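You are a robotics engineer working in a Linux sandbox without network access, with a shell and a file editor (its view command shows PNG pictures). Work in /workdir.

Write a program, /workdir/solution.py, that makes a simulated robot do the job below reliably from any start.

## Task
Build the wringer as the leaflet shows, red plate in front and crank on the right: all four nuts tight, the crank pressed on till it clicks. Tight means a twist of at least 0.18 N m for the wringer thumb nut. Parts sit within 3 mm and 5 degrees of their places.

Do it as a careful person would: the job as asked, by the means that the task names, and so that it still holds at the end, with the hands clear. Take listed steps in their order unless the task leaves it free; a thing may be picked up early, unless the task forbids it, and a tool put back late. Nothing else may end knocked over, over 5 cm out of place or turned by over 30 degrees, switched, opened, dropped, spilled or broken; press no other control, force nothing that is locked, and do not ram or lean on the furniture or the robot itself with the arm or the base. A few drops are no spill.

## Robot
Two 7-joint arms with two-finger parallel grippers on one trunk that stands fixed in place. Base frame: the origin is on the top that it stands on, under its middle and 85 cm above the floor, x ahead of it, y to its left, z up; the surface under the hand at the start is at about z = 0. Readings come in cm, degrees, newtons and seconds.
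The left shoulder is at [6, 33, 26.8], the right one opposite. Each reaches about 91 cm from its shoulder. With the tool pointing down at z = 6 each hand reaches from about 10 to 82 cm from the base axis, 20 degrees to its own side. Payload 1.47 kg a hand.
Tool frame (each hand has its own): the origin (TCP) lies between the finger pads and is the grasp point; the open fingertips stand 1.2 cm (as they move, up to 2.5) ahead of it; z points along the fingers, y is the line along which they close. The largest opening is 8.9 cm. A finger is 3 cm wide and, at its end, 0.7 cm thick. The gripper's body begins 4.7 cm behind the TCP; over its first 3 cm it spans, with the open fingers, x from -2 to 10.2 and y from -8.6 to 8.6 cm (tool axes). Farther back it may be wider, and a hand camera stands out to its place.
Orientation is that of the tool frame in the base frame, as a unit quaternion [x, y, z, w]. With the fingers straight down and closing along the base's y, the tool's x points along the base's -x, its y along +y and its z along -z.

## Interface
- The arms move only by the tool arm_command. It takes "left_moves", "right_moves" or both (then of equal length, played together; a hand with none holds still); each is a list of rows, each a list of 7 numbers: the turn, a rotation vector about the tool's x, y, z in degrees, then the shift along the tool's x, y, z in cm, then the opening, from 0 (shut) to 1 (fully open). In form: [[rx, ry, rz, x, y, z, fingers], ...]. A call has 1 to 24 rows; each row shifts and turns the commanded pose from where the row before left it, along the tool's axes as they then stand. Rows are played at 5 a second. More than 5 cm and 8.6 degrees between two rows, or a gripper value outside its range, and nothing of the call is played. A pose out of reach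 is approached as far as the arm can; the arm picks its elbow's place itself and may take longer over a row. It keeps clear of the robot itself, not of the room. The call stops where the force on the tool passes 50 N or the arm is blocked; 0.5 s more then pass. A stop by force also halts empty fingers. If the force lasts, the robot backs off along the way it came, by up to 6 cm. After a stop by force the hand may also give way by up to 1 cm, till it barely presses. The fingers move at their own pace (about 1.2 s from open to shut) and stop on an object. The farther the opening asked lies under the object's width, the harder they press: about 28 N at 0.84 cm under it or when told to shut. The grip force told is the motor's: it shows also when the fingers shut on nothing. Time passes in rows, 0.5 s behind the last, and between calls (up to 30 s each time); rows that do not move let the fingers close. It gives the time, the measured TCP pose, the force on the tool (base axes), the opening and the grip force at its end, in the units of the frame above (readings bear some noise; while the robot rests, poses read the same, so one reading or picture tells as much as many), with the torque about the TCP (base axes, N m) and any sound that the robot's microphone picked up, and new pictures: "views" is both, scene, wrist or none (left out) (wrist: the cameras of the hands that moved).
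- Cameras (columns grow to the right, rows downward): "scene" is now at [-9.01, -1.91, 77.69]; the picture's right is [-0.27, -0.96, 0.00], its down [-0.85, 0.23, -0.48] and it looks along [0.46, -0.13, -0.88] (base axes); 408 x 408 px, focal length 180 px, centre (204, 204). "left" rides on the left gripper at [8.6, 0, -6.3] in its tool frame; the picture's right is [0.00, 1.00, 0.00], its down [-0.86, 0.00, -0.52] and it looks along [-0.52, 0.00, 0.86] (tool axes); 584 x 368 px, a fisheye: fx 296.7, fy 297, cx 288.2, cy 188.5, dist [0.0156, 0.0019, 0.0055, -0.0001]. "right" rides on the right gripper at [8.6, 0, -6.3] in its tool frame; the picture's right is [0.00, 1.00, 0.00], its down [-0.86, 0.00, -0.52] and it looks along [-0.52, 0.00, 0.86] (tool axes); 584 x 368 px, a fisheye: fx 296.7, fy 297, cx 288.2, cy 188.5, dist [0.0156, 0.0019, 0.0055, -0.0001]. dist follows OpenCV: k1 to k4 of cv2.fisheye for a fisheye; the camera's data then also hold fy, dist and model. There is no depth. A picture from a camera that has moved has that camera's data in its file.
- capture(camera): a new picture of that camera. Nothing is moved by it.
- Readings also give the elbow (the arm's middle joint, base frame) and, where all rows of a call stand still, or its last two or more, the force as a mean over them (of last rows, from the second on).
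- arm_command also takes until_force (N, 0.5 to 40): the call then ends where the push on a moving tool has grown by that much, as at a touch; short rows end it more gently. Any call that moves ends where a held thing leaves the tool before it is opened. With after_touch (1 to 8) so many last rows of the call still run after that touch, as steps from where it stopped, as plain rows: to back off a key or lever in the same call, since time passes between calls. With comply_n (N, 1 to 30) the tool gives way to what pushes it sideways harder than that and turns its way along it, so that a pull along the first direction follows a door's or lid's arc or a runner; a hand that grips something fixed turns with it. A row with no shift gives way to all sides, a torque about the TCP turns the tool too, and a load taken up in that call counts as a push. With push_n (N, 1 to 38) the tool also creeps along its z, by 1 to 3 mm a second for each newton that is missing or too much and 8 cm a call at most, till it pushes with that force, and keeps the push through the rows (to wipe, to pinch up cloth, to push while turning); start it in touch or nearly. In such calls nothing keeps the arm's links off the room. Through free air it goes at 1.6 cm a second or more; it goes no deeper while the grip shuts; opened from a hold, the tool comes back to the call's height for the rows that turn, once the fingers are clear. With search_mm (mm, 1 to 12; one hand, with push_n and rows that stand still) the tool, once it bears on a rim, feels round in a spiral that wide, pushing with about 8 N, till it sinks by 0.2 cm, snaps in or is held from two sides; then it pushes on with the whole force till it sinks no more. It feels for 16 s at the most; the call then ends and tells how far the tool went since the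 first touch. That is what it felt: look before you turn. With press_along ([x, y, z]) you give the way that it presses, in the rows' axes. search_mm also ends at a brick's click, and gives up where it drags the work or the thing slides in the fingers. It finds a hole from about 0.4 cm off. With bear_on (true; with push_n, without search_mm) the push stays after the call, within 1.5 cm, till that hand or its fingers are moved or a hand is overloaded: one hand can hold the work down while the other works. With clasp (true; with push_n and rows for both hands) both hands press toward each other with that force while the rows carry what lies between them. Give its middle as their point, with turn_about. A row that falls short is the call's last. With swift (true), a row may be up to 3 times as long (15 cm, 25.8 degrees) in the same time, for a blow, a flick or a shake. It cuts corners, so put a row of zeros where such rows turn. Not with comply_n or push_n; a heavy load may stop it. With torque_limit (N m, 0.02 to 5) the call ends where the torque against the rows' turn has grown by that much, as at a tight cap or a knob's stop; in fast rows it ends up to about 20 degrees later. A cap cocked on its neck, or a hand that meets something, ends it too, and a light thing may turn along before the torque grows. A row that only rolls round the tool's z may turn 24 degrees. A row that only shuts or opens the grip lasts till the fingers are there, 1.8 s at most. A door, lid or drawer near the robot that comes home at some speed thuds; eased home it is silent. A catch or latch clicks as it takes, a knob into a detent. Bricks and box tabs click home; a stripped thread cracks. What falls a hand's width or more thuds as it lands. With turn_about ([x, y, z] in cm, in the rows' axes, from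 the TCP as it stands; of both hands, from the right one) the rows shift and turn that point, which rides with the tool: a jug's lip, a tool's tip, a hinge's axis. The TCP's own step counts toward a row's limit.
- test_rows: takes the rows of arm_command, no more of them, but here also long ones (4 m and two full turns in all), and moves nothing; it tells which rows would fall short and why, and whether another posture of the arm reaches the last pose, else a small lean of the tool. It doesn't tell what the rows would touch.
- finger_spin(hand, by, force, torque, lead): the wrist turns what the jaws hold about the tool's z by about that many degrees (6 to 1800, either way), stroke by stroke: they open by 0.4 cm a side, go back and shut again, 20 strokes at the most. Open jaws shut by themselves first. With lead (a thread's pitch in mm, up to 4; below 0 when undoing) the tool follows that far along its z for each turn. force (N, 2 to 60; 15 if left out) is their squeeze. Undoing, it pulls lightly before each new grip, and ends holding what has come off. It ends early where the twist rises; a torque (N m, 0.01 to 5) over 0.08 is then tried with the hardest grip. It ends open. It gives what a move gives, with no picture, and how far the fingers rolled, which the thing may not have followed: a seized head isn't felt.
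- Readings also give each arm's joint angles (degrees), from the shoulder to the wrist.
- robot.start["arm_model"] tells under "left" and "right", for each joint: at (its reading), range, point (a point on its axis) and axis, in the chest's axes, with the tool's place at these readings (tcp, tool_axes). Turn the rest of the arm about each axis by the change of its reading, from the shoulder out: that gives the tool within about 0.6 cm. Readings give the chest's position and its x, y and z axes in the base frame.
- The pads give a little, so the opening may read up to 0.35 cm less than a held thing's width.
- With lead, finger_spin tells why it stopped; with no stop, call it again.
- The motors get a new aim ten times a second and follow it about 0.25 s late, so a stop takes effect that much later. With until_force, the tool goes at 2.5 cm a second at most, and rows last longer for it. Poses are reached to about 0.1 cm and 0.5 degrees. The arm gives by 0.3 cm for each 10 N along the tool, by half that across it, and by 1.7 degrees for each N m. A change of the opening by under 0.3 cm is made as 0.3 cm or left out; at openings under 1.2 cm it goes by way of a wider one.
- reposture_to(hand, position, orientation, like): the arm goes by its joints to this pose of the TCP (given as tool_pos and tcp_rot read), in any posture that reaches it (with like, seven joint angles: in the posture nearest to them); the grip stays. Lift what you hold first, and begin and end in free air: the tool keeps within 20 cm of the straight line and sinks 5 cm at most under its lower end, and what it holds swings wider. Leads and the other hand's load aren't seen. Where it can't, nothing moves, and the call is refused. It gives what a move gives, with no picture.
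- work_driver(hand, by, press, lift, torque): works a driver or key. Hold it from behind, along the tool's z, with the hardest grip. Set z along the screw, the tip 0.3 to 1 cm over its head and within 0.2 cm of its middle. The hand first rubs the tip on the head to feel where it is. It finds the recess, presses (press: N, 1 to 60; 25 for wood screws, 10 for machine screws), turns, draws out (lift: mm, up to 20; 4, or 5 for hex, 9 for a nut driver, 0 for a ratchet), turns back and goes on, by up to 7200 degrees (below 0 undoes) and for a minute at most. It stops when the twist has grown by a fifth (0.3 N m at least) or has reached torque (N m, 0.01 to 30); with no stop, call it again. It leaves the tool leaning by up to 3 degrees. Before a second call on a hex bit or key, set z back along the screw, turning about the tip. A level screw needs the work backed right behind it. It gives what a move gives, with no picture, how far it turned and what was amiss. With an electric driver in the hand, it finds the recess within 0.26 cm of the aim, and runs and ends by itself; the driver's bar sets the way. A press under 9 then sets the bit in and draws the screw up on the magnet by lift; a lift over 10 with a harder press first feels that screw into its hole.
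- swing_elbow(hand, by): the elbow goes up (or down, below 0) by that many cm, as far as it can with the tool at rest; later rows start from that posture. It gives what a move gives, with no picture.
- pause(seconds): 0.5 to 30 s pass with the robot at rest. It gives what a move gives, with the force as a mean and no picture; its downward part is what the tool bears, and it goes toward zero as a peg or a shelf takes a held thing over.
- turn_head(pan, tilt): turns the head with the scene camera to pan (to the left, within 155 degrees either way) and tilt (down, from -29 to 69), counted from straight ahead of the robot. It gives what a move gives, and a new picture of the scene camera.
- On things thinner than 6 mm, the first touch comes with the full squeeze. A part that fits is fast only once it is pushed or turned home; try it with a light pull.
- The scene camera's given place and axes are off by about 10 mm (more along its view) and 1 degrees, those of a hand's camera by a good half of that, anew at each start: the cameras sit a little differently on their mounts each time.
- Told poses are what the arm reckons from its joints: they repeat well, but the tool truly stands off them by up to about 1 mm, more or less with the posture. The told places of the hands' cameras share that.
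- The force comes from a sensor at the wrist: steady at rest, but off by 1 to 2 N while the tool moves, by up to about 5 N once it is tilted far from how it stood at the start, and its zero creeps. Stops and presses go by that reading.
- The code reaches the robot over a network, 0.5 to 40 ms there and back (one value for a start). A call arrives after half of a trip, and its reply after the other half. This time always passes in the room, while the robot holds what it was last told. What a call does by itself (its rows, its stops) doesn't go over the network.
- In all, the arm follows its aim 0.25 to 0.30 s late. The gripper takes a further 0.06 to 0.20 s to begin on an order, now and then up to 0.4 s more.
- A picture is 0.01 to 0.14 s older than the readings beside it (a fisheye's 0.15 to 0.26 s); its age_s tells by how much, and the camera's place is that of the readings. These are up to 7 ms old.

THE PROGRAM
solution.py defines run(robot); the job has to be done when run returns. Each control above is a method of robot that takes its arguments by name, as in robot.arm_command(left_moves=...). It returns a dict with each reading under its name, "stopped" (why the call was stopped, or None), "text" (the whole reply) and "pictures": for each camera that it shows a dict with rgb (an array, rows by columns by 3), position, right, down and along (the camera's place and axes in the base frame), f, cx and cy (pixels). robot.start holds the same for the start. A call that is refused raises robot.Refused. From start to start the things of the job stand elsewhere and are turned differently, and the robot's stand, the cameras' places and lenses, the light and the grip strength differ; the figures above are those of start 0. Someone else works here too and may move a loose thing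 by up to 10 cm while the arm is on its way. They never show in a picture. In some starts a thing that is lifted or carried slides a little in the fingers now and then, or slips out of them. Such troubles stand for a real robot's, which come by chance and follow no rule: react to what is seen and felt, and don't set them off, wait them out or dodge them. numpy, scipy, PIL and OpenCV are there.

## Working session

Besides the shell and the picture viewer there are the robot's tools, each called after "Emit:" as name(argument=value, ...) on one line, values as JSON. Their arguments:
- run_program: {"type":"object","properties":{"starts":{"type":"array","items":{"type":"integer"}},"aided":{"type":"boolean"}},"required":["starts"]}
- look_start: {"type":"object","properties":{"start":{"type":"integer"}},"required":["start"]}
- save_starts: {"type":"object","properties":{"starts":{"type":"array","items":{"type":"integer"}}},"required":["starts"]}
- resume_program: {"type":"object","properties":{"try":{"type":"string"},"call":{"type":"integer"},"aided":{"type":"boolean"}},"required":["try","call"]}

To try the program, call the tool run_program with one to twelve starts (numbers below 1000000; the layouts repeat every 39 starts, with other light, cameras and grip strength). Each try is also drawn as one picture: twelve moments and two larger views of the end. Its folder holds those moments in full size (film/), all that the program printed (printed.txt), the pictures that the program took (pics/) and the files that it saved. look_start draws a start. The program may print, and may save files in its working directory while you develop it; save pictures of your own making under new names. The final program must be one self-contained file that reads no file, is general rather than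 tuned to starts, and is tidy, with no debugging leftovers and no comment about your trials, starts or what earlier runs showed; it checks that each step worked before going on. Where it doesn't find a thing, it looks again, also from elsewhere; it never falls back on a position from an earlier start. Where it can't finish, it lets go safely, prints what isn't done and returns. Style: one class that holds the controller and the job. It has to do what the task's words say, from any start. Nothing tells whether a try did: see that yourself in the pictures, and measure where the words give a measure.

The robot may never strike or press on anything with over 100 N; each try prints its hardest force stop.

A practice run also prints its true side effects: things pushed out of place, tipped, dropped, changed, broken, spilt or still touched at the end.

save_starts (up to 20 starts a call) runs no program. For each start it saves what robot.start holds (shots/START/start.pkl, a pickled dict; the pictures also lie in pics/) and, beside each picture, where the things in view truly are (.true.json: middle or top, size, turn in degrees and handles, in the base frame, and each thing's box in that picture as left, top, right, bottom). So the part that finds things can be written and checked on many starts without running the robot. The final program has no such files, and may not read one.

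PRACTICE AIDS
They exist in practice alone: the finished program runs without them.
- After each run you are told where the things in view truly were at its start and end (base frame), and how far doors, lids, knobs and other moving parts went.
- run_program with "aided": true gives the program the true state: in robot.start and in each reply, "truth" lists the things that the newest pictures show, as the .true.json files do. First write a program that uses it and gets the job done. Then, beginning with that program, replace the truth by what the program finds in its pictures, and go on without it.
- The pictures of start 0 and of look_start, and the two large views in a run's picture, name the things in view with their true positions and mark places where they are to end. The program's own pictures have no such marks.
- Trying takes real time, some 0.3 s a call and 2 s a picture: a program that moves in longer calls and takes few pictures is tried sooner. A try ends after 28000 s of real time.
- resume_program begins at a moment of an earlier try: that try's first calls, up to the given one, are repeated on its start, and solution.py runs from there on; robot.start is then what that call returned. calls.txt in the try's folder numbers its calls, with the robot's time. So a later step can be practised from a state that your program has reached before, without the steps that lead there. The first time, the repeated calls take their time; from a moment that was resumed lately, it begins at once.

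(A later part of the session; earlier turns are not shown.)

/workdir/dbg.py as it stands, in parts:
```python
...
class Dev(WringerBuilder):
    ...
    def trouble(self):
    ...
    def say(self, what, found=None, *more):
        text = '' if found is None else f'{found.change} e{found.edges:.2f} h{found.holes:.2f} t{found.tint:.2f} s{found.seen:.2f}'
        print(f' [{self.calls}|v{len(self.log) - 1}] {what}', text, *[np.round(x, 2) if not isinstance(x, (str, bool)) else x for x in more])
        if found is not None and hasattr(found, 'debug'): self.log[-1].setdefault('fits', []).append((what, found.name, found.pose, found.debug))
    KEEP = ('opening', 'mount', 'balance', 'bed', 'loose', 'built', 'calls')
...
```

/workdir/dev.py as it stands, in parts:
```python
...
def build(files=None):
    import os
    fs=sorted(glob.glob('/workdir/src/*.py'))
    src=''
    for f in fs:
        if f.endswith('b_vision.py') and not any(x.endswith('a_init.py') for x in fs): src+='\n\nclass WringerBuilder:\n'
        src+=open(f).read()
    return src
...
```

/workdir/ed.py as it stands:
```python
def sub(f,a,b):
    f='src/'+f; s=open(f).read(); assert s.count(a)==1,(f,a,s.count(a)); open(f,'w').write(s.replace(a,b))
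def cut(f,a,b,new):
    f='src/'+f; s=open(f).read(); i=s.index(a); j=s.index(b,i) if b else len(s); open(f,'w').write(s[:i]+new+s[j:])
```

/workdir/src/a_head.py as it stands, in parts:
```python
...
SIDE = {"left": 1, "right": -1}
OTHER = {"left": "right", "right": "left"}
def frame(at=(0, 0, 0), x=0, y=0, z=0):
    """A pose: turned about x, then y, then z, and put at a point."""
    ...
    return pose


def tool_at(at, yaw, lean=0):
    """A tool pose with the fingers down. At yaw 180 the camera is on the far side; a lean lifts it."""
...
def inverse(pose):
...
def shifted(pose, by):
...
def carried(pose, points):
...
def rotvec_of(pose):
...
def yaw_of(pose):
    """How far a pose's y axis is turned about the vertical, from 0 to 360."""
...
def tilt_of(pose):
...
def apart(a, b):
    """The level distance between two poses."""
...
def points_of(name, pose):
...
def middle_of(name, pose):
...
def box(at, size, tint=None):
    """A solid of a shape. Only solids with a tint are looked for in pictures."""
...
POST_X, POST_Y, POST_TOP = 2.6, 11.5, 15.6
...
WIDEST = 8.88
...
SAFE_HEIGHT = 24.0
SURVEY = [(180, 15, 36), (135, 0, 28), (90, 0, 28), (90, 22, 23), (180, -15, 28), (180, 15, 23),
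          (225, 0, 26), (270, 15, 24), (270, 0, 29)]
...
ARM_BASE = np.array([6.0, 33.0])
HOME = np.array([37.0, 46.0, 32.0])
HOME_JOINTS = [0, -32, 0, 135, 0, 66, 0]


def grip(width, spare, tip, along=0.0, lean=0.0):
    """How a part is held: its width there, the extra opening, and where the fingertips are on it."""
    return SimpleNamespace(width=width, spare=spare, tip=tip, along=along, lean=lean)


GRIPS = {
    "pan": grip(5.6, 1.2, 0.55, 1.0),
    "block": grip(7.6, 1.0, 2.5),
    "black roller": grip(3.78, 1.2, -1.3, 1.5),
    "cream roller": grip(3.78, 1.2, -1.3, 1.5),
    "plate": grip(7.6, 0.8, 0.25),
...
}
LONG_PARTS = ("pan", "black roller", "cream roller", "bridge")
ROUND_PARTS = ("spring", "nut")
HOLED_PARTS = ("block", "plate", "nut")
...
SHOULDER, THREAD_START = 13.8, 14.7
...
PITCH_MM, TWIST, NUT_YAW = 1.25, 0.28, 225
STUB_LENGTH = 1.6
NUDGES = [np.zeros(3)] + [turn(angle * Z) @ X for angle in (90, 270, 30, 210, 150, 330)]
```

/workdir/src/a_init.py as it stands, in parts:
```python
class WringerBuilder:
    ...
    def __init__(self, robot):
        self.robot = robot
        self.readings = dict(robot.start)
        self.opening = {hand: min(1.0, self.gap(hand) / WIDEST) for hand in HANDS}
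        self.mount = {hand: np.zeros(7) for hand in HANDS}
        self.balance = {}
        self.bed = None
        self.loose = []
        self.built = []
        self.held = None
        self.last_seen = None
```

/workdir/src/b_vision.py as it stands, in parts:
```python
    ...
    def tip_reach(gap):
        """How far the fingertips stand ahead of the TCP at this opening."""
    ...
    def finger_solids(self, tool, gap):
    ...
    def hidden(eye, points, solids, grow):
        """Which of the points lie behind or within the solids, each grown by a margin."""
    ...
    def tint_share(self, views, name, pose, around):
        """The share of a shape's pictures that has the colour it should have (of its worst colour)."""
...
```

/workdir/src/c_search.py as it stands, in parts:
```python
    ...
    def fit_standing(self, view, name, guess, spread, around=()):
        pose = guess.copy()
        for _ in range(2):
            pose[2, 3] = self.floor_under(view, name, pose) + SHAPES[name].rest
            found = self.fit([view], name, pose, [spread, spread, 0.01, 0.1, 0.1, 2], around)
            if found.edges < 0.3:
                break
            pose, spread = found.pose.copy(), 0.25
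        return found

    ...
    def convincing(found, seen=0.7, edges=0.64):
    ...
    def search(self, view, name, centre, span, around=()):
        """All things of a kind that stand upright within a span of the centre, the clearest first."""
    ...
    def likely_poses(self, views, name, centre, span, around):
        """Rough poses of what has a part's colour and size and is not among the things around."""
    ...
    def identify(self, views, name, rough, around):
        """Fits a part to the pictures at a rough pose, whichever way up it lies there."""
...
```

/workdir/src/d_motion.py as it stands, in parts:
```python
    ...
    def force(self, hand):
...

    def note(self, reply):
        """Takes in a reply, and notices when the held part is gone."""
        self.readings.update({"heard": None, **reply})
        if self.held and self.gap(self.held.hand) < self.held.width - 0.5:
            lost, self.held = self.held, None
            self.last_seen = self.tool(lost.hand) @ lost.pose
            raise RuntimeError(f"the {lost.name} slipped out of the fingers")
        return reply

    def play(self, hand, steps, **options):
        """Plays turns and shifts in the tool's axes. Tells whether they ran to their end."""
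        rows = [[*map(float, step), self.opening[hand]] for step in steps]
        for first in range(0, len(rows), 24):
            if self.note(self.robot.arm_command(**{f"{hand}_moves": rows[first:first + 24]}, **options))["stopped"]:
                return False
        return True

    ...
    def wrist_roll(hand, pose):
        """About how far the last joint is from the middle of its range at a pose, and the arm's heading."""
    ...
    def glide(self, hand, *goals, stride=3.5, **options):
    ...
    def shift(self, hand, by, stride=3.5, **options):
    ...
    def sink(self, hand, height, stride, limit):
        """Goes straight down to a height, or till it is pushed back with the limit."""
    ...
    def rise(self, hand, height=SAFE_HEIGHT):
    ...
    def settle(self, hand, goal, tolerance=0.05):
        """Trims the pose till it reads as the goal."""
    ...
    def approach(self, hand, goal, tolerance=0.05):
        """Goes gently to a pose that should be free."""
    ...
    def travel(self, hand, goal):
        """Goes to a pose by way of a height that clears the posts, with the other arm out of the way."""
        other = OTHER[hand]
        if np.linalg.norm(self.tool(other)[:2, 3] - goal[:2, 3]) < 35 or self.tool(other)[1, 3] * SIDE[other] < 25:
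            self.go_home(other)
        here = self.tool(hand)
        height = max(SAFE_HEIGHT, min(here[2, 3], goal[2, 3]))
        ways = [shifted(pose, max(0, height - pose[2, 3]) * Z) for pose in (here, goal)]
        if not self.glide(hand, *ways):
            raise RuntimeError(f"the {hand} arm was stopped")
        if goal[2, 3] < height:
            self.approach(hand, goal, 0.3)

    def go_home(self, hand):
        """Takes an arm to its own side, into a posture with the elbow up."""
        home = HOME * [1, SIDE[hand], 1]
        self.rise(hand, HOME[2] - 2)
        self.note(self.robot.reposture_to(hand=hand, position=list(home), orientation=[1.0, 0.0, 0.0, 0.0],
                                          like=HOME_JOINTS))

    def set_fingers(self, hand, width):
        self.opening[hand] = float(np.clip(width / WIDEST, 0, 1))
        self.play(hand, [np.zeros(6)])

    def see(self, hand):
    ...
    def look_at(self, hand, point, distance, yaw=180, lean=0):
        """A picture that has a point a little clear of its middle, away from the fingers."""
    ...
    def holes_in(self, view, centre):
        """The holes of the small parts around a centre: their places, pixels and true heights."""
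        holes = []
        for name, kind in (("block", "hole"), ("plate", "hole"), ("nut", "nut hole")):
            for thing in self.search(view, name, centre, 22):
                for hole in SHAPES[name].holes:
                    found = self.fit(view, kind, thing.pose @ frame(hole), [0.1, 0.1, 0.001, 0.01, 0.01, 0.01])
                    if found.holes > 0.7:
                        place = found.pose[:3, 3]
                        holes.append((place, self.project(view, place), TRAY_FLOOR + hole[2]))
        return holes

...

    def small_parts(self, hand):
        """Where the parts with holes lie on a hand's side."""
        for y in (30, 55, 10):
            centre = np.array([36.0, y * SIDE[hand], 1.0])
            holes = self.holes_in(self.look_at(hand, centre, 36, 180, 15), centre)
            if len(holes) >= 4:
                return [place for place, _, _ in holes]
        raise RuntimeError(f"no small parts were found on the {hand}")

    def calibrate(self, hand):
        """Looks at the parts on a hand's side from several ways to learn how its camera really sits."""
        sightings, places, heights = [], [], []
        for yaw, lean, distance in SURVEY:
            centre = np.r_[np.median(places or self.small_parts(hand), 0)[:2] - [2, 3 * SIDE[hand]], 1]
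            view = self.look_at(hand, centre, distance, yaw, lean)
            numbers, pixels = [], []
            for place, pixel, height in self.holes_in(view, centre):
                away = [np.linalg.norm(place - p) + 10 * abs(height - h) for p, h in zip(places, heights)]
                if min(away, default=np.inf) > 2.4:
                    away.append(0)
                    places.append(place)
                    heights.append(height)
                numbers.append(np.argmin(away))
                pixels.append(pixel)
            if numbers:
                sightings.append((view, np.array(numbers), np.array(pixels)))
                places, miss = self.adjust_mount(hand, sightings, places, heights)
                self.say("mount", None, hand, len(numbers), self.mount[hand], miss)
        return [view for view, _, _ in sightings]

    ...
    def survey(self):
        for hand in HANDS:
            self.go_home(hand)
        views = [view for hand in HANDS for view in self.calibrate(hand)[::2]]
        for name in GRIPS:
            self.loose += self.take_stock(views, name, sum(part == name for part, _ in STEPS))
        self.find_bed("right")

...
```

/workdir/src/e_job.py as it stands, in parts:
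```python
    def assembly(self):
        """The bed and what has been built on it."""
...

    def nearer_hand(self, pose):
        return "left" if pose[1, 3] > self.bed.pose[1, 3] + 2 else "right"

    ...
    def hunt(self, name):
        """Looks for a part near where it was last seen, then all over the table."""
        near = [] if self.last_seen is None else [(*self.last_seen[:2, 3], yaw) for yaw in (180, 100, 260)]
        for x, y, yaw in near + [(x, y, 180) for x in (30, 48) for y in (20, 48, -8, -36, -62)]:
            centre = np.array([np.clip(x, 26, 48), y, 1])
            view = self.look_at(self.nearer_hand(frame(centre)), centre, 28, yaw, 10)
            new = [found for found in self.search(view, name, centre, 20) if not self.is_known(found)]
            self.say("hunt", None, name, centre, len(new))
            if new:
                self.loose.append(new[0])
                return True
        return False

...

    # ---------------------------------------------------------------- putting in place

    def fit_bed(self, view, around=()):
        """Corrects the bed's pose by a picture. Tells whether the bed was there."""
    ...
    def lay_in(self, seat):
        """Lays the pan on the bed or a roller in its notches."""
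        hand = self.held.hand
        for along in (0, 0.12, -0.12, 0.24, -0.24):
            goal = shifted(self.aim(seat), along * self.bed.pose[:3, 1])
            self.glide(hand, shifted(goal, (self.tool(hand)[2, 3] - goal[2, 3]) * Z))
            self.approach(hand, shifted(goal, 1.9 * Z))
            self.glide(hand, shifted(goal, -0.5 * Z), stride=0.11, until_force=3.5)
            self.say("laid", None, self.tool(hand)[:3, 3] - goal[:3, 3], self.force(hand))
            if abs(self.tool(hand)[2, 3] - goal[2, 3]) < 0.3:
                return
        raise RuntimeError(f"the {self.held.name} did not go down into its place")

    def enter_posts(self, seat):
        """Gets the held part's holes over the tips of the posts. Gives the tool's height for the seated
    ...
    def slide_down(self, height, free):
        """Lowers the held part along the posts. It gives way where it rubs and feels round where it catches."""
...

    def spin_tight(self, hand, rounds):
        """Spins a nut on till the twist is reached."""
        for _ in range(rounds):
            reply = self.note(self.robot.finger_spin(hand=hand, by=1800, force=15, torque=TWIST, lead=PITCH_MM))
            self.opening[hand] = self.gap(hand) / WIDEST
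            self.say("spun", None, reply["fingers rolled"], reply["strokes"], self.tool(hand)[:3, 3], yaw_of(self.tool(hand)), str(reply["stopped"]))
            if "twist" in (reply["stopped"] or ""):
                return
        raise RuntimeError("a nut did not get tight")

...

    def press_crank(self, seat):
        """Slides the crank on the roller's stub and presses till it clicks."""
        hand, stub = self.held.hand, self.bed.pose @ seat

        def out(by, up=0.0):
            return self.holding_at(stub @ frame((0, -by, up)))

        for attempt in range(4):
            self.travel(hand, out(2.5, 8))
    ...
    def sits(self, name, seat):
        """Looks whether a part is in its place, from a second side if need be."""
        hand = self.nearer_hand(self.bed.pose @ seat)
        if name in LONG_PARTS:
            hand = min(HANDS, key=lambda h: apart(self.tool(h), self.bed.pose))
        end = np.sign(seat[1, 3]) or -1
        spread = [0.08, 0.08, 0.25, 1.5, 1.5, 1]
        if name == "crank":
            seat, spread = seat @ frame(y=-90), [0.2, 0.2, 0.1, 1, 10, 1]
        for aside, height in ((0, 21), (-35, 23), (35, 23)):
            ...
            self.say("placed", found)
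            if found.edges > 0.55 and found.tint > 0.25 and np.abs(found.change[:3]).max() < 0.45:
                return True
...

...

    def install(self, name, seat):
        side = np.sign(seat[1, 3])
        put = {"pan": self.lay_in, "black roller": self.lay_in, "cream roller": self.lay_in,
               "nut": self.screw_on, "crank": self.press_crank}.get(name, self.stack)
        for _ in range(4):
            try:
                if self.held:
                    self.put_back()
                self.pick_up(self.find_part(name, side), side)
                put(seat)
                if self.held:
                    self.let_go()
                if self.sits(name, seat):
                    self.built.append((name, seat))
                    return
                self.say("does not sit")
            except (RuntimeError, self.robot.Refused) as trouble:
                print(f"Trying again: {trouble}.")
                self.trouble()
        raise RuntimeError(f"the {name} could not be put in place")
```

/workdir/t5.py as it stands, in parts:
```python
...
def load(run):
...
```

```bash
cd /workdir; python - <<'E'
from ed import *
sub('a_head.py','''SURVEY = [(180, 15, 36),''','''SURVEY = [(180, 10, 31),''')
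sub('a_head.py','''HOME = np.array([37.0, 46.0, 32.0])
''','''HOME = {"left": [37.0, 46.0, 32.0], "right": [33.0, -60.0, 32.0]}
''')
sub('a_head.py','''def grip(width, spare, tip, along=0.0, lean=0.0):
    """How a part is held: its width there, the extra opening, and where the fingertips are on it."""
    return SimpleNamespace(width=width, spare=spare, tip=tip, along=along, lean=lean)
''','''def holding(width, tip, along=0.0):
    """How a part is held for building: its width there, and where the fingertips are on it."""
    return SimpleNamespace(width=width, tip=tip, along=along)
''')
cut('a_head.py','GRIPS = {','LONG_PARTS','''HOLDS = {
    "pan": holding(5.6, 0.55, 1.0),
    "block": holding(7.6, 2.5),
    "black roller": holding(3.78, -1.3, 1.5),
    "cream roller": holding(3.78, -1.3, 1.5),
    "plate": holding(7.6, 0.25),
    "spring": holding(1.65, 0.6),
    "bridge": holding(2.8, 0.2, 3.0),
    "nut": holding(2.6, 0.6),
    "crank": holding(2.17, -0.65, 2.7),
}
''')
sub('a_head.py','STUB_LENGTH = 1.6\n','''LEAST_SPIN = 1500
STUB_LENGTH = 1.6
OPEN_SPACE, EASEL_FOOT, EASEL_SLOPE = 13.5, 54.8, 0.36
STEEPEST_LEAN = 70
''')
cut('a_init.py','        self.held = None',None,'''        self.grip = None
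        self.held = None
        self.failed_grips = []
        self.last_seen = None

''')
# ---- motion
cut('d_motion.py','    def note(','    def play(','''    def note(self, reply):
        """Takes in a reply, and notices when the held part is gone."""
        self.readings.update({"heard": None, **reply})
        held = self.held
        if held and (self.gap(held.hand) < held.width - 0.5 or "left the tool" in (reply["stopped"] or "")):
            self.last_seen, self.held = self.tool(held.hand) @ held.pose, None
            raise RuntimeError(f"the {held.name} slipped out of the fingers")
        return reply

''')
sub('d_motion.py','''        other = OTHER[hand]
        if np.linalg.norm(self.tool(other)[:2, 3] - goal[:2, 3]) < 35 or self.tool(other)[1, 3] * SIDE[other] < 25:
''','''        other = OTHER[hand]
        if apart(self.tool(other), goal) < 35 or self.tool(other)[1, 3] * SIDE[other] < 25:
''')
cut('d_motion.py','        home = HOME *','    def set_fingers','''        if apart(self.tool(hand), frame(HOME[hand])) > 1 or self.tool(hand)[2, 3] < SAFE_HEIGHT:
            self.rise(hand, SAFE_HEIGHT + 6)
            try:
                self.note(self.robot.reposture_to(hand=hand, position=HOME[hand], orientation=[1.0, 0.0, 0.0, 0.0],
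                                                  like=HOME_JOINTS))
            except self.robot.Refused:
                self.glide(hand, tool_at(HOME[hand], 180))

''')
sub('d_motion.py','''self.fit(view, kind, thing.pose @ frame(hole), [0.1, 0.1, 0.001, 0.01, 0.01, 0.01])
                    if found.holes > 0.7:''','''self.fit([view], kind, thing.pose @ frame(hole), [0.1, 0.1, 0.001, 0.01, 0.01, 0.01])
                    if found.holes > 0.65:''')
cut('d_motion.py','    def small_parts(','            numbers, pixels = [], []','''    def small_parts(self, hand):
        """The middle of the parts with holes on a hand's side."""
        for x, y in product((36, 28, 44), (30, 55, 10)):
            centre = np.array([x, y * SIDE[hand], 1.0])
            view = self.look_at(hand, centre, 31, 180, 10)
            places = [found.pose[:3, 3] for name in HOLED_PARTS for found in self.search(view, name, centre, 18)]
            if len(places) >= 3:
                return np.mean(places, 0)
        raise RuntimeError(f"no small parts were found on the {hand}")

    def calibrate(self, hand):
        """Looks at the parts on a hand's side from several ways to learn how its camera really sits."""
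        centre = self.small_parts(hand) - [1, 3 * SIDE[hand], 0]
        sightings, places, heights = [], [], []
        for yaw, lean, distance in SURVEY:
            view = self.look_at(hand, (*centre[:2], 1), distance, yaw, lean)
''')
sub('d_motion.py','for name in GRIPS:','for name in HOLDS:')
# ---- job
cut('e_job.py','    def nearer_hand(','    # ---------------------------------------------------------------- putting in place','''    def hand_for(self, pose, side=0):
        """The hand on a pose's side of the bed. Near the bed, the one on the given side."""
        return "left" if pose[1, 3] - self.bed.pose[1, 3] + 12 * side > 2 else "right"

    def look_round(self, point, side):
        """Pictures of a place from three ways."""
        spot = frame((np.clip(point[0], 24, 48), point[1], 1))
        hand = self.hand_for(spot, side)
        self.opening[hand] = 1.0
        heading = self.wrist_roll(hand, spot)[1]
        return [self.look_at(hand, spot[:3, 3], 28, 180 + heading + roll, 5) for roll in (-110, 0, 110)]

    def sightings(self, name, seat):
        """Looks for a part that is astray, where it was last seen and then farther and farther from there.
        Yields whatever might be it."""
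        last = middle_of(name, self.bed.pose if self.last_seen is None else self.last_seen)
        spots = [(x, self.bed.pose[1, 3] + y, 1) for x in (24, 44) for y in range(-44, 45, 22)]
        side, around, checked = np.sign(seat[1, 3]), self.assembly() + self.loose, []
        for spot in [last, *sorted(spots, key=lambda spot: np.linalg.norm(spot - last))]:
            views = self.look_round(spot, side)
            for rough in self.likely_poses(views, name, spot, 18, around)[:5]:
                place = middle_of(name, rough)
                if all(np.linalg.norm(place - other) > 3 for other in checked):
                    checked.append(place)
                    closer = self.look_round(place, side)
                    for pose in self.likely_poses(closer, name, place, 3, around)[:2]:
                        yield self.identify(closer, name, pose, around)
            if spot is last and apart(frame(last), self.bed.pose @ seat) < 4:
                for lift in np.arange(0, POST_TOP - seat[2, 3], 0.9):
                    yield self.fit(views, name, shifted(self.bed.pose @ seat, lift * Z), [0.1, 0.1, 0.4, 3, 3, 1], around)

    def hunt(self, name, seat):
        """The first clear sighting of a part that is astray, or else the best fair one."""
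        fair = []
        for found in self.sightings(name, seat):
            self.say("sighted", found, found.evidence, middle_of(name, found.pose), tilt_of(found.pose))
            if found.tint > 0.45 and found.seen > 0.25 and points_of(name, found.pose)[:, 2].min() > -0.7:
                if found.edges > 0.6:
                    return found
                fair += [found] * bool(found.edges > 0.45)
        if not fair:
            raise RuntimeError(f"the {name} was not found")
        return max(fair, key=lambda found: found.evidence)

    # ---------------------------------------------------------------- picking up and setting down

    def hold_pose(self, name, yaw):
        """The tool's pose in the own frame of a part that is held for building."""
        hold = HOLDS[name]
        return tool_at((0, 0, hold.tip), yaw) @ frame((hold.along, 0, -self.tip_reach(hold.width)))

    @staticmethod
    def opened(width):
        """The opening with which the fingers go round a width."""
        return min(width + 1.2, max(8.5, width + 0.7), WIDEST)

    def clearance(self, tool, width):
        """How much room the open hand has on its way down to a pose, up to 1 cm."""
        easel = [(EASEL_FOOT + EASEL_SLOPE * z, self.bed.pose[1, 3] + y, z) for y in range(-22, 21) for z in range(27)]
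        points = np.concatenate([easel] + [points_of(thing.name, thing.pose) for thing in self.assembly() + self.loose])
        points = points[np.linalg.norm(points[:, :2] - carried(tool, -10 * Z)[:2], axis=1) < 22]
        gap = self.opened(width)
        body = [box((0, 0, -6.2), (5.8, 10.4, 3)), box((0, 0, -18), (8, 10.4, 20.6)), box((7, 0, -8), (8.2, 2.8, 4)),
                box((0, 0, -5.5), (2.4, 12 + 0.55 * gap, 5))]
        solids = self.finger_solids(tool, gap) + [(tool, solid) for solid in body]
        return next((room for room in (1.0, 0.6, 0.3, 0.1, -0.15, -0.5)
                     if not self.hidden(tool[:3, 3] - 1e4 * Z, points, solids, room).any()), -1.0)

    @staticmethod
    def stands(thing):
        """Whether a part is upright on the table or a tray."""
        return tilt_of(thing.pose) < 1 and points_of(thing.name, thing.pose)[:, 2].min() < 0.9

    def building_grips(self, thing, side):
        """The grips with which a part can go straight to its place."""
        name = thing.name
        alike = [frame(z=z) for z in (0, 180)[:1 + (name not in ("crank", "cream roller"))]]
        if name in ROUND_PARTS:
            alike = [frame(z=z - yaw_of(thing.pose)) for z in range(0, 360, 15)]
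        if "roller" in name:
            alike = [frame(y=y) @ same for y in (0, -12, 12, -22, 22) for same in alike]
        yaw = NUT_YAW if name == "nut" else 180 + 90 * (side or SIDE[self.hand_for(thing.pose)])
        for same, yaw in product(alike, (yaw, 360 - yaw) if name == "cream roller" else (yaw,)):
            pose = thing.pose @ same
            yield SimpleNamespace(pose=pose, tool=pose @ self.hold_pose(name, yaw), width=HOLDS[name].width,
                                  lean=0, builds=True, detour=8 * (1 - pose[2, 2]))

    def moving_grips(self, thing):
        """Grips across a part's middle that serve to move it into the open. Some also let it be turned
        towards upright, by the lean of the hand with which it is set down."""
        name, middle = thing.name, middle_of(thing.name, thing.pose)
        points = points_of(name, thing.pose)
        lowest = max(points[:, 2].min() + 0.1, middle[2] - 1.3, 0.1)
        spins = range(0, 180, 30) if name in ROUND_PARTS and abs(thing.pose[2, 2]) > 0.9 else (0,)
        for spin, yaw, (lean, along) in product(spins, range(0, 360, 90), ((-8, 0.7), (-28, -0.8))):
            pose = thing.pose @ frame(z=spin)
            tips = tool_at(middle, np.degrees(np.arctan2(pose[1, 0], pose[0, 0])) + yaw, lean) @ frame(along * X)
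            tips = tips @ frame((lowest - carried(tips, 1.5 * X)[2]) / tips[2, 2] * Z)
            local = carried(inverse(tips), points)
            between = local[(np.abs(local[:, 0]) < 1.5) & (local[:, 2] < 0), 1]
            if len(between) and 0.8 < np.ptp(between) < WIDEST - 0.8:
                tool = tips @ frame((0, (between.max() + between.min()) / 2, -self.tip_reach(np.ptp(between))))
                up = pose[:3, 2] @ tool[:3, :3]
                upright = (np.degrees(np.arctan2(up[0], -up[2])) + 150) % 360 - 150
                turns = yaw % 180 and -30 < upright < (360 if along > 0 else 15)
                yield SimpleNamespace(pose=pose, tool=tool, width=np.ptp(between), builds=False, detour=9 - 3 * bool(turns),
                                      lean=min(upright, STEEPEST_LEAN) if turns else lean)

    def reach_for(self, thing, side):
        """Chooses the best grip on a part and holds the open hand over it."""
        hand = self.hand_for(thing.pose, side)

        def cost(grip):
            roll, room = abs(self.wrist_roll(hand, grip.tool)[0]), self.clearance(grip.tool, grip.width)
            failures = sum(apart(grip.tool, tool) < 2 and grip.tool[:3, 0] @ tool[:3, 0] > 0.95 for tool in self.failed_grips)
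            return grip.detour + roll / 90 + 100 * (roll > 165) - 4 * room - 30 * min(room, 0) + 5 * failures

        grips = [*self.moving_grips(thing), *(self.building_grips(thing, side) if self.stands(thing) else ())]
        if not grips:
            raise RuntimeError(f"the {thing.name} cannot be gripped as it lies")
        self.last_seen, self.grip = thing.pose, min(grips, key=cost)
        self.grip.name, self.grip.hand = thing.name, hand
        self.say("grip", None, hand, self.grip.builds, self.grip.width, self.grip.lean, self.grip.tool[:3, 3], yaw_of(self.grip.tool), tilt_of(self.grip.tool), self.clearance(self.grip.tool, self.grip.width))
        self.opening[hand] = self.opened(self.grip.width) / WIDEST
        self.travel(hand, shifted(self.grip.tool, (14 if thing.name in LONG_PARTS else 7) * Z))

    def look_closely(self, thing):
        """Corrects the grip by a picture from right over a part. Tells whether it stands there."""
        found = self.fit_standing(self.see(self.grip.hand), thing.name, thing.pose, 0.3, self.assembly())
        self.say("found", found, found.pose[:3, 3] - thing.pose[:3, 3])
        there = self.convincing(found, 0.45) and apart(found.pose, thing.pose) < 0.8
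        if there:
            change = found.pose @ inverse(thing.pose)
            self.grip.pose, self.grip.tool = change @ self.grip.pose, change @ self.grip.tool
        return there

    def find_part(self, name, seat):
        """Gets a hand over the part for a seat: the one that went astray, or the handiest of its kind."""
        side, listed = np.sign(seat[1, 3]), [thing for thing in self.loose if thing.name == name]
        if listed and self.last_seen is None:
            thing = max(listed, key=lambda thing: 100 * side * SIDE[self.hand_for(thing.pose)] - thing.pose[0, 3])
            self.loose = [other for other in self.loose if other is not thing]
            self.reach_for(thing, side)
            if self.look_closely(thing):
                return
        thing = self.hunt(name, seat)
        self.reach_for(thing, side)
        if self.stands(thing):
            self.look_closely(thing)

    def pick_up(self):
        grip, hand, goal = self.grip, self.grip.hand, self.grip.tool
        self.approach(hand, shifted(goal, (self.tool(hand)[2, 3] - goal[2, 3]) * Z), 0.1)
        self.approach(hand, shifted(goal, 2.2 * Z))
        if not self.glide(hand, goal, stride=0.2, until_force=4):
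            self.shift(hand, (self.tip_reach(grip.width) - self.tip_reach(self.gap(hand))) * Z)
        if self.tool(hand)[2, 3] > goal[2, 3] + (0.35 if grip.builds else 1.3):
            raise RuntimeError(f"the fingers did not get down to the {grip.name}")
        self.set_fingers(hand, grip.width - 1.2 if grip.width > 5 else 0)
        self.say("gripped", None, hand, self.gap(hand), self.tool(hand)[:3, 3] - goal[:3, 3], self.force(hand))
        if abs(self.gap(hand) - grip.width) > (0.3 if grip.builds else min(0.7, grip.width / 2)):
            self.set_fingers(hand, self.opened(grip.width))
            raise RuntimeError(f"the fingers missed the {grip.name}")
        self.held = SimpleNamespace(name=grip.name, hand=hand, width=self.gap(hand), lean=grip.lean,
                                    pose=inverse(self.tool(hand)) @ grip.pose)
        self.held.pose[1, 3] = (inverse(goal) @ grip.pose)[1, 3]
        self.shift(hand, 3 * Z, 1.0)
        if grip.builds:
            self.fit_held(self.see(hand))

    def fit_held(self, view):
        """Finds how the part sits in the fingers, where it may have slid."""
        def fit(start, spread):
            return self.fit([view], self.held.name, start, spread, (), view.tool[:3, :3], view.tool[:3, 3])

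        start, fine = view.tool @ self.held.pose, [0.12, 0.05, 0.08, 0.3, 0.7, 0.3]
        found = fit(start, fine)
        slid = fit(fit(start, [0.5, 0.05, 0.5, 0.5, 6, 0.5]).pose, fine)
        self.say("in hand", found, slid.edges, (inverse(view.tool) @ slid.pose)[:3, 3] - self.held.pose[:3, 3], rotvec_of(inverse(start) @ slid.pose))
        if self.held.name in ROUND_PARTS:
            found.pose = start
        elif slid.edges > found.edges + 0.08:
            found = slid
            self.held.pose = inverse(view.tool) @ slid.pose
        self.held.seen = inverse(view.tool) @ found.pose
        return found

    def let_go(self):
        held, self.held = self.held, None
        self.last_seen = self.tool(held.hand) @ held.pose
        self.set_fingers(held.hand, self.opened(held.width))

    def set_down(self):
        """Sets the held part down in the open behind the bed."""
        held, side = self.held, SIDE[self.held.hand]
        tool = tool_at((0, 0, 0), 180 - 90 * side * (abs(held.pose[1, 0]) > 0.7), held.lean)
        tips = carried(tool, [(x, 0, self.tip_reach(held.width)) for x in (-1.5, 1.5)])
        lowest = np.r_[tips, points_of(held.name, tool @ held.pose)][:, 2].min()
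        tool = shifted(tool, -np.r_[middle_of(held.name, tool @ held.pose)[:2], lowest])
        goal = max((self.bed.pose @ shifted(tool, (OPEN_SPACE, side * y, 0)) for y in (-4, 0, -8, 4)),
                   key=lambda pose: self.clearance(pose, held.width))
        self.travel(held.hand, shifted(goal, 5 * Z))
        self.settle(held.hand, shifted(goal, 1.2 * Z), 0.1)
        self.sink(held.hand, goal[2, 3] - 1, 0.12, 3)
        self.say("set down", None, held.lean, self.tool(held.hand)[:3, 3] - goal[:3, 3], rotvec_of(inverse(goal) @ self.tool(held.hand)), self.force(held.hand))
        self.let_go()
        self.shift(held.hand, 3 * Z, 0.6)
        self.rise(held.hand)

''')
s=open('src/e_job.py').read()
s=s.replace('self.fit(view, ','self.fit([view], ').replace('self.nearer_hand(','self.hand_for(')
open('src/e_job.py','w').write(s)
sub('e_job.py','for along in (0, 0.12, -0.12, 0.24, -0.24):','for along in (0, 0, 0.1, -0.1, 0.2, -0.2):')
cut('e_job.py','    def spin_tight(','    def press_crank(','''    def spin(self, hand, way):
        """Spins a nut down (1) or up (-1) its thread. Gives how far, and whether it got tight."""
        reply = self.note(self.robot.finger_spin(hand=hand, by=1800 * way, force=15, torque=TWIST, lead=PITCH_MM * way))
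        self.opening[hand] = self.gap(hand) / WIDEST
        self.say("spun", None, reply["fingers rolled"], reply["strokes"], self.tool(hand)[:3, 3], yaw_of(self.tool(hand)), str(reply["stopped"]))
        return abs(reply["fingers rolled"]), "twist" in (reply["stopped"] or "")

    def spin_tight(self, hand):
        """Spins a nut on till the twist is reached. Gives how far it turned, or None if it stays loose."""
        total = 0
        for _ in range(5):
            turned, tight = self.spin(hand, 1)
            total += turned
            if tight:
                return total
        return None

    def screw_on(self, seat):
        hand = self.held.hand
        seated, free = self.enter_posts(seat)
        thread = seated + THREAD_START - seat[2, 3]
        self.slide_down(thread + 0.2, free)
        self.sink(hand, thread - 0.4, 0.08, 4)
        self.say("thread", None, self.tool(hand)[2, 3] - thread, self.force(hand) - free)
        nut, self.held, self.last_seen = self.held, None, self.bed.pose @ seat
        if (self.spin_tight(hand) or 0) < LEAST_SPIN:
            for _ in range(2):
                self.spin(hand, -1)
            self.set_fingers(hand, 0)
            self.held = nut
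            raise RuntimeError("the nut did not run down its thread")

    def retighten(self, seat):
        """Tries the twist on a nut that is on. Gives how far it still turned."""
        over = seat @ self.hold_pose("nut", NUT_YAW)
        hand = self.hand_for(self.bed.pose @ seat)
        self.opening[hand] = self.opened(HOLDS["nut"].width) / WIDEST
        self.travel(hand, shifted(self.bed.pose @ over, 5 * Z))
        self.fit_bed(self.see(hand))
        self.approach(hand, self.bed.pose @ over)
        turned = self.spin_tight(hand)
        self.rise(hand)
        if turned is None:
            raise RuntimeError("a nut does not get tight")
        return turned

''')
sub('e_job.py','if found.edges > 0.55 and found.tint > 0.25 and','if found.edges > 0.5 and found.tint > 0.1 and')
cut('e_job.py','    def install(',None,'''    def install(self, name, seat):
        """Builds a part in. Each round goes on from whatever the one before has left."""
        put = {"pan": self.lay_in, "black roller": self.lay_in, "cream roller": self.lay_in,
               "nut": self.screw_on, "crank": self.press_crank}.get(name, self.stack)
        self.grip, self.failed_grips, self.last_seen = None, [], None
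        for _ in range(12):
            try:
                if self.held:
                    self.set_down()
                elif self.last_seen is not None and apart(self.last_seen, self.bed.pose @ seat) < 3 and self.sits(name, seat):
                    self.built.append((name, seat))
                    return
                self.find_part(name, seat)
                self.pick_up()
                if self.grip.builds:
                    put(seat)
                    if self.held:
                        self.let_go()
            except (RuntimeError, self.robot.Refused) as trouble:
                print(f"Trying again: {trouble}.")
                self.trouble()
                self.failed_grips += [self.grip.tool] if self.grip else []
        raise RuntimeError(f"the {name} could not be put in place")


''')
# dev class
s=open('dbg.py').read()
s=s.replace("if found is not None and hasattr(found, 'debug'): self.log[-1].setdefault('fits', []).append((what, found.name, found.pose, found.debug))","if found is not None: self.log[-1].setdefault('fits', []).append((what, found.name, found.pose, None))")
open('dbg.py','w').write(s)
s=open('src/b_vision.py').read()
import re
s=re.sub(r"        found.debug = .*\n","",s); open('src/b_vision.py','w').write(s)
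E
grep -n "GRIPS\|grip_pose\|shape_points\|fit_lying\|nearer_hand" src/*.py; cat > t14.py <<'E'
# regression: refit logged fits of older runs with the present code
from t5 import *
import collections
R=collections.defaultdict(list)
for run in sys.argv[1:]:
    w,vs,L=load(run); st=pickle.load(open(f'runs/{run}/state_0.pkl','rb')); w.bed=st['bed']
    for v,l in zip(vs,L):
        for what,name,pose,dbg in l.get('fits',[]):
            if what=='found':
                f=w.fit_standing(v,name,pose,0.3,[w.bed]); R[what,name].append((f.edges,f.tint,f.seen,np.abs(f.pose-pose)[:3,3].max(),run[-2:]))
            if what=='placed':
                t=w.tint_share([v],name,pose,[]); R[what,name].append((0,t,0,0,run[-2:]))
for k,r in sorted(R.items()):
    a=np.array([x[:4] for x in r]); print(k,len(r),'e',np.sort(a[:,0])[:4].round(2),np.median(a[:,0]).round(2),'t',np.sort(a[:,1])[:4].round(2),'s',np.sort(a[:,2])[:2].round(2),'d',np.sort(a[:,3])[-3:].round(2))
E
python t14.py 018_start4{0,2,3,4,5,7,8,9} 018_start50
```

```text
('found', 'black roller') 10 e [0.76 0.8  0.82 0.85] 0.88 t [0.3  0.31 0.32 0.35] s [0.92 0.92] d [0.01 0.01 0.01]
('found', 'block') 41 e [0.23 0.25 0.26 0.94] 0.97 t [0.   0.   0.23 0.92] s [1. 1.] d [0.01 0.03 0.18]
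('found', 'bridge') 9 e [0.9  0.91 0.92 0.93] 0.93 t [0.94 0.94 0.95 0.95] s [0.98 0.99] d [0.   0.   0.01]
('found', 'crank') 8 e [0.76 0.77 0.78 0.78] 0.79 t [0.82 0.82 0.83 0.84] s [0.96 0.97] d [0. 0. 0.]
('found', 'cream roller') 9 e [0.65 0.78 0.82 0.83] 0.84 t [0.96 0.99 0.99 1.  ] s [0.79 0.79] d [0.01 0.01 0.01]
('found', 'nut') 37 e [0.58 0.77 0.8  0.8 ] 0.92 t [0.54 0.94 0.95 0.98] s [1. 1.] d [0.   0.   0.01]
('found', 'pan') 9 e [0.87 0.91 0.92 0.92] 0.93 t [1. 1. 1. 1.] s [1. 1.] d [0. 0. 0.]
('found', 'plate') 21 e [0.   0.78 0.79 0.81] 0.91 t [1. 1. 1. 1.] s [1. 1.] d [0. 0. 0.]
('found', 'spring') 38 e [0.01 0.74 0.78 0.82] 0.89 t [0. 1. 1. 1.] s [1. 1.] d [0.   0.   0.04]
('placed', 'black roller') 9 e [0. 0. 0. 0.] 0.0 t [0.64 0.68 0.72 0.75] s [0. 0.] d [0. 0. 0.]
('placed', 'block') 36 e [0. 0. 0. 0.] 0.0 t [0.93 0.93 0.93 0.93] s [0. 0.] d [0. 0. 0.]
('placed', 'bridge') 9 e [0. 0. 0. 0.] 0.0 t [0.88 0.88 0.9  0.92] s [0. 0.] d [0. 0. 0.]
('placed', 'crank') 8 e [0. 0. 0. 0.] 0.0 t [0.76 0.77 0.8  0.82] s [0. 0.] d [0. 0. 0.]
('placed', 'cream roller') 9 e [0. 0. 0. 0.] 0.0 t [1. 1. 1. 1.] s [0. 0.] d [0. 0. 0.]
('placed', 'nut') 40 e [0. 0. 0. 0.] 0.0 t [0.12 0.25 0.29 0.43] s [0. 0.] d [0. 0. 0.]
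('placed', 'pan') 9 e [0. 0. 0. 0.] 0.0 t [1. 1. 1. 1.] s [0. 0.] d [0. 0. 0.]
('placed', 'plate') 18 e [0. 0. 0. 0.] 0.0 t [0.98 0.99 1.   1.  ] s [0. 0.] d [0. 0. 0.]
('placed', 'spring') 36 e [0. 0. 0. 0.] 0.0 t [0.83 0.86 0.87 0.87] s [0. 0.] d [0. 0. 0.]
```

```bash
cd /workdir && ls && wc -l src/* && cat mk.py dbg.py x2.py x4.py ed.py
```

```text
ba1.py
base.py
col.py
d_left.npy
d_right.npy
dbg.py
dev.py
e1.py
e2.py
e3.py
e4.py
ed.py
geo.py
m1.py
m2.py
meas.py
mk.py
pics
runs
shots
show.py
solution.py
src
src_old1
src_old2
src_old3
st.py
start0
sv.py
t1.py
t10.py
t11.py
t12.py
t13.py
t14.py
t2.py
t3.py
t4.py
t5.py
t6.py
t7.py
t8.py
t9.py
tab.py
v
x1.py
x2.py
x3.py
x4.py
  182 src/a_head.py
   19 src/a_init.py
  257 src/b_vision.py
  153 src/c_search.py
  205 src/d_motion.py
  438 src/e_job.py
 1254 total
# mk.py runfile [state.pkl]
import sys,dev,base64,pickle
s=dev.build()+open('dbg.py').read()+open(sys.argv[1]).read()
if len(sys.argv)>2:
    b=open(sys.argv[2],'rb').read(); s+='\nSTATE=%r\n'%base64.b64encode(b); print('call',pickle.loads(b)['calls'])
open('solution.py','w').write(s)


import pickle, time, base64
np.set_printoptions(precision=2, suppress=True, linewidth=200)
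class Dev(WringerBuilder):
    def __init__(self, robot):
        super().__init__(robot); self.log = []; self.calls = 0; self.tag = ''
    def note(self, reply):
        self.calls += 1
        if reply.get('stopped') and 'as much as was asked' not in reply['stopped']: print('   [stop]', self.calls, reply['stopped'][:150].replace('; the commanded pose is now the measured one',''))
        for line in reply['text'].split('\n'):
            if any(k in line.lower() for k in ('sound', 'heard', 'short', 'thud', 'click')): print('   [text]', self.calls, line)
        return super().note(reply)
    def make_view(self, hand, picture, tool, gap):
        v = super().make_view(hand, picture, tool, gap); v.number = len(self.log)
        self.log.append(dict(h=hand, pic=picture, p=tool[:3, 3], R=tool[:3, :3], gap=gap, j=self.readings[hand + '_joint angles'], mount=self.mount[hand].copy(), tag=self.tag, call=self.calls, bed=None if self.bed is None else self.bed.pose.copy()))
        return v
    def trouble(self):
        for h in HANDS: print('   ', h, self.tool(h)[:3, 3], self.gap(h))
        r = self.robot.capture(camera='scene'); self.calls += 1
        h = min(HANDS, key=lambda h: self.tool(h)[2, 3]); self.see(h)
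    def dump(self):
        pickle.dump(self.log, open('views.pkl', 'wb'))
    def say(self, what, found=None, *more):
        text = '' if found is None else f'{found.change} e{found.edges:.2f} h{found.holes:.2f} t{found.tint:.2f} s{found.seen:.2f}'
        print(f' [{self.calls}|v{len(self.log) - 1}] {what}', text, *[np.round(x, 2) if not isinstance(x, (str, bool)) else x for x in more])
        if found is not None: self.log[-1].setdefault('fits', []).append((what, found.name, found.pose, None))
    KEEP = ('opening', 'mount', 'balance', 'bed', 'loose', 'built', 'calls')
    def save(self, tag):
        slim = lambda t: SimpleNamespace(name=t.name, pose=t.pose)
        d = {k: getattr(self, k) for k in self.KEEP}; d['bed'] = slim(self.bed); d['loose'] = [slim(t) for t in self.loose]
        pickle.dump(d, open(f'state_{tag}.pkl', 'wb'))
    def restore(self):
        if 'STATE' in globals(): self.__dict__.update(pickle.loads(base64.b64decode(STATE))); return True
import sys, traceback
def run(robot):
    out = sys.stdout; sys.stdout = open('log.txt', 'w', buffering=1)
    w = Dev(robot); t0 = time.time()
    try:
        if not w.restore():
            w.survey(); print(len(w.loose), 'parts', w.bed.pose[:3, 3], time.time() - t0)
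        for k, (name, place) in enumerate(STEPS):
            if k < len(w.built): continue
            w.save(k); print(f'== {k} {name} {place} call {w.calls} t {w.readings["time"]} real {time.time() - t0:.0f}')
            w.install(name, frame(place))
            if k == 17:
                for n, p in STEPS[14:18]: w.retighten(frame(p))
        for h in HANDS: w.go_home(h)
    except RuntimeError as e:
        print('unfinished', e)
    except Exception:
        print(traceback.format_exc())
    finally:
        w.dump(); sys.stdout.close(); sys.stdout = out
        print('built', len(w.built), 'real', round(time.time() - t0), [l.strip()[:60] for l in open('log.txt') if l.startswith(('Trying', 'unfinished', 'Trace'))][:6])
import sys, traceback
def run(robot):
    out = sys.stdout; sys.stdout = open('log.txt', 'w', buffering=1)
    w = Dev(robot); t0 = time.time()
    rng = np.random.default_rng(int(abs(robot.start['pictures']['scene']['position'][0]) * 1000))
    truths = []
    def shot(v):
        w.log[-1]['truth'] = w.readings.get('truth')
    try:
        w.survey(); print(len(w.loose), 'parts', w.bed.pose[:3, 3], time.time() - t0); w.save(0)
        for side in (1, -1):
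            names = ['block', 'spring', 'spring', 'nut', 'nut', ['plate', 'block'][rng.integers(2)]] + ([['black roller', 'bridge'][rng.integers(2)]] if side > 0 else ['crank', ['pan', 'cream roller'][rng.integers(2)]])
            for name in names:
                try:
                    thing = w.find_part(name, side); w.pick_up(thing, side); hand = w.held.hand
                    seat = frame([p for n, p in STEPS if n == name and (p[1] * side >= 0)][rng.integers(1 + (name in ROUND_PARTS))])
                    goal = w.holding_at(w.bed.pose @ frame((8 * (name in LONG_PARTS), 0, 0)) @ shifted(seat, (POST_TOP + 3 - seat[2, 3]) * Z))
                    here = w.tool(hand); height = max(SAFE_HEIGHT, min(here[2, 3], goal[2, 3]))
                    steps = w.steps_along(hand, [here] + [shifted(p, max(0, height - p[2, 3]) * Z) for p in (here, goal)], 3.5)
                    k = rng.integers(2, len(steps) + 1); wide = min(1.0, (w.held.width + 1.5) / WIDEST); w.held = None
                    rows = [[*map(float, s), 0.0 if i < k - 1 else wide] for i, s in enumerate(steps + [np.zeros(6)] * 3)]
                    for first in range(0, len(rows), 24): w.note(robot.arm_command(**{f'{hand}_moves': rows[first:first + 24]}))
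                    w.opening[hand] = wide; print('dropped', name, side, k, len(steps), w.readings.get('heard'))
                except RuntimeError as e:
                    print('trouble', name, e); w.held = None
                    for h in HANDS: w.opening[h] = 1.0; w.rise(h)
        w.tag = 'hunt'
        for hand, ys in (('left', (30, 10, -8)), ('right', (-15, -35, -58))):
            w.opening[hand] = 1.0
            for y in ys:
                for x, yaw in ((26, 180), (44, 180), (34, 180 + 80 * SIDE[hand])):
                    shot(w.look_at(hand, np.array([x, y, 1]), 28, yaw, 10))
        for h in HANDS: w.go_home(h)
        w.save(1)
    except Exception:
        print(traceback.format_exc())
    finally:
        w.dump(); sys.stdout.close(); sys.stdout = out
        print('real', round(time.time() - t0), [l.strip()[:60] for l in open('log.txt') if l.startswith(('trouble', 'Trace'))][:6])
def sub(f,a,b):
    f='src/'+f; s=open(f).read(); assert s.count(a)==1,(f,a,s.count(a)); open(f,'w').write(s.replace(a,b))
def cut(f,a,b,new):
    f='src/'+f; s=open(f).read(); i=s.index(a); j=s.index(b,i) if b else len(s); open(f,'w').write(s[:i]+new+s[j:])
```

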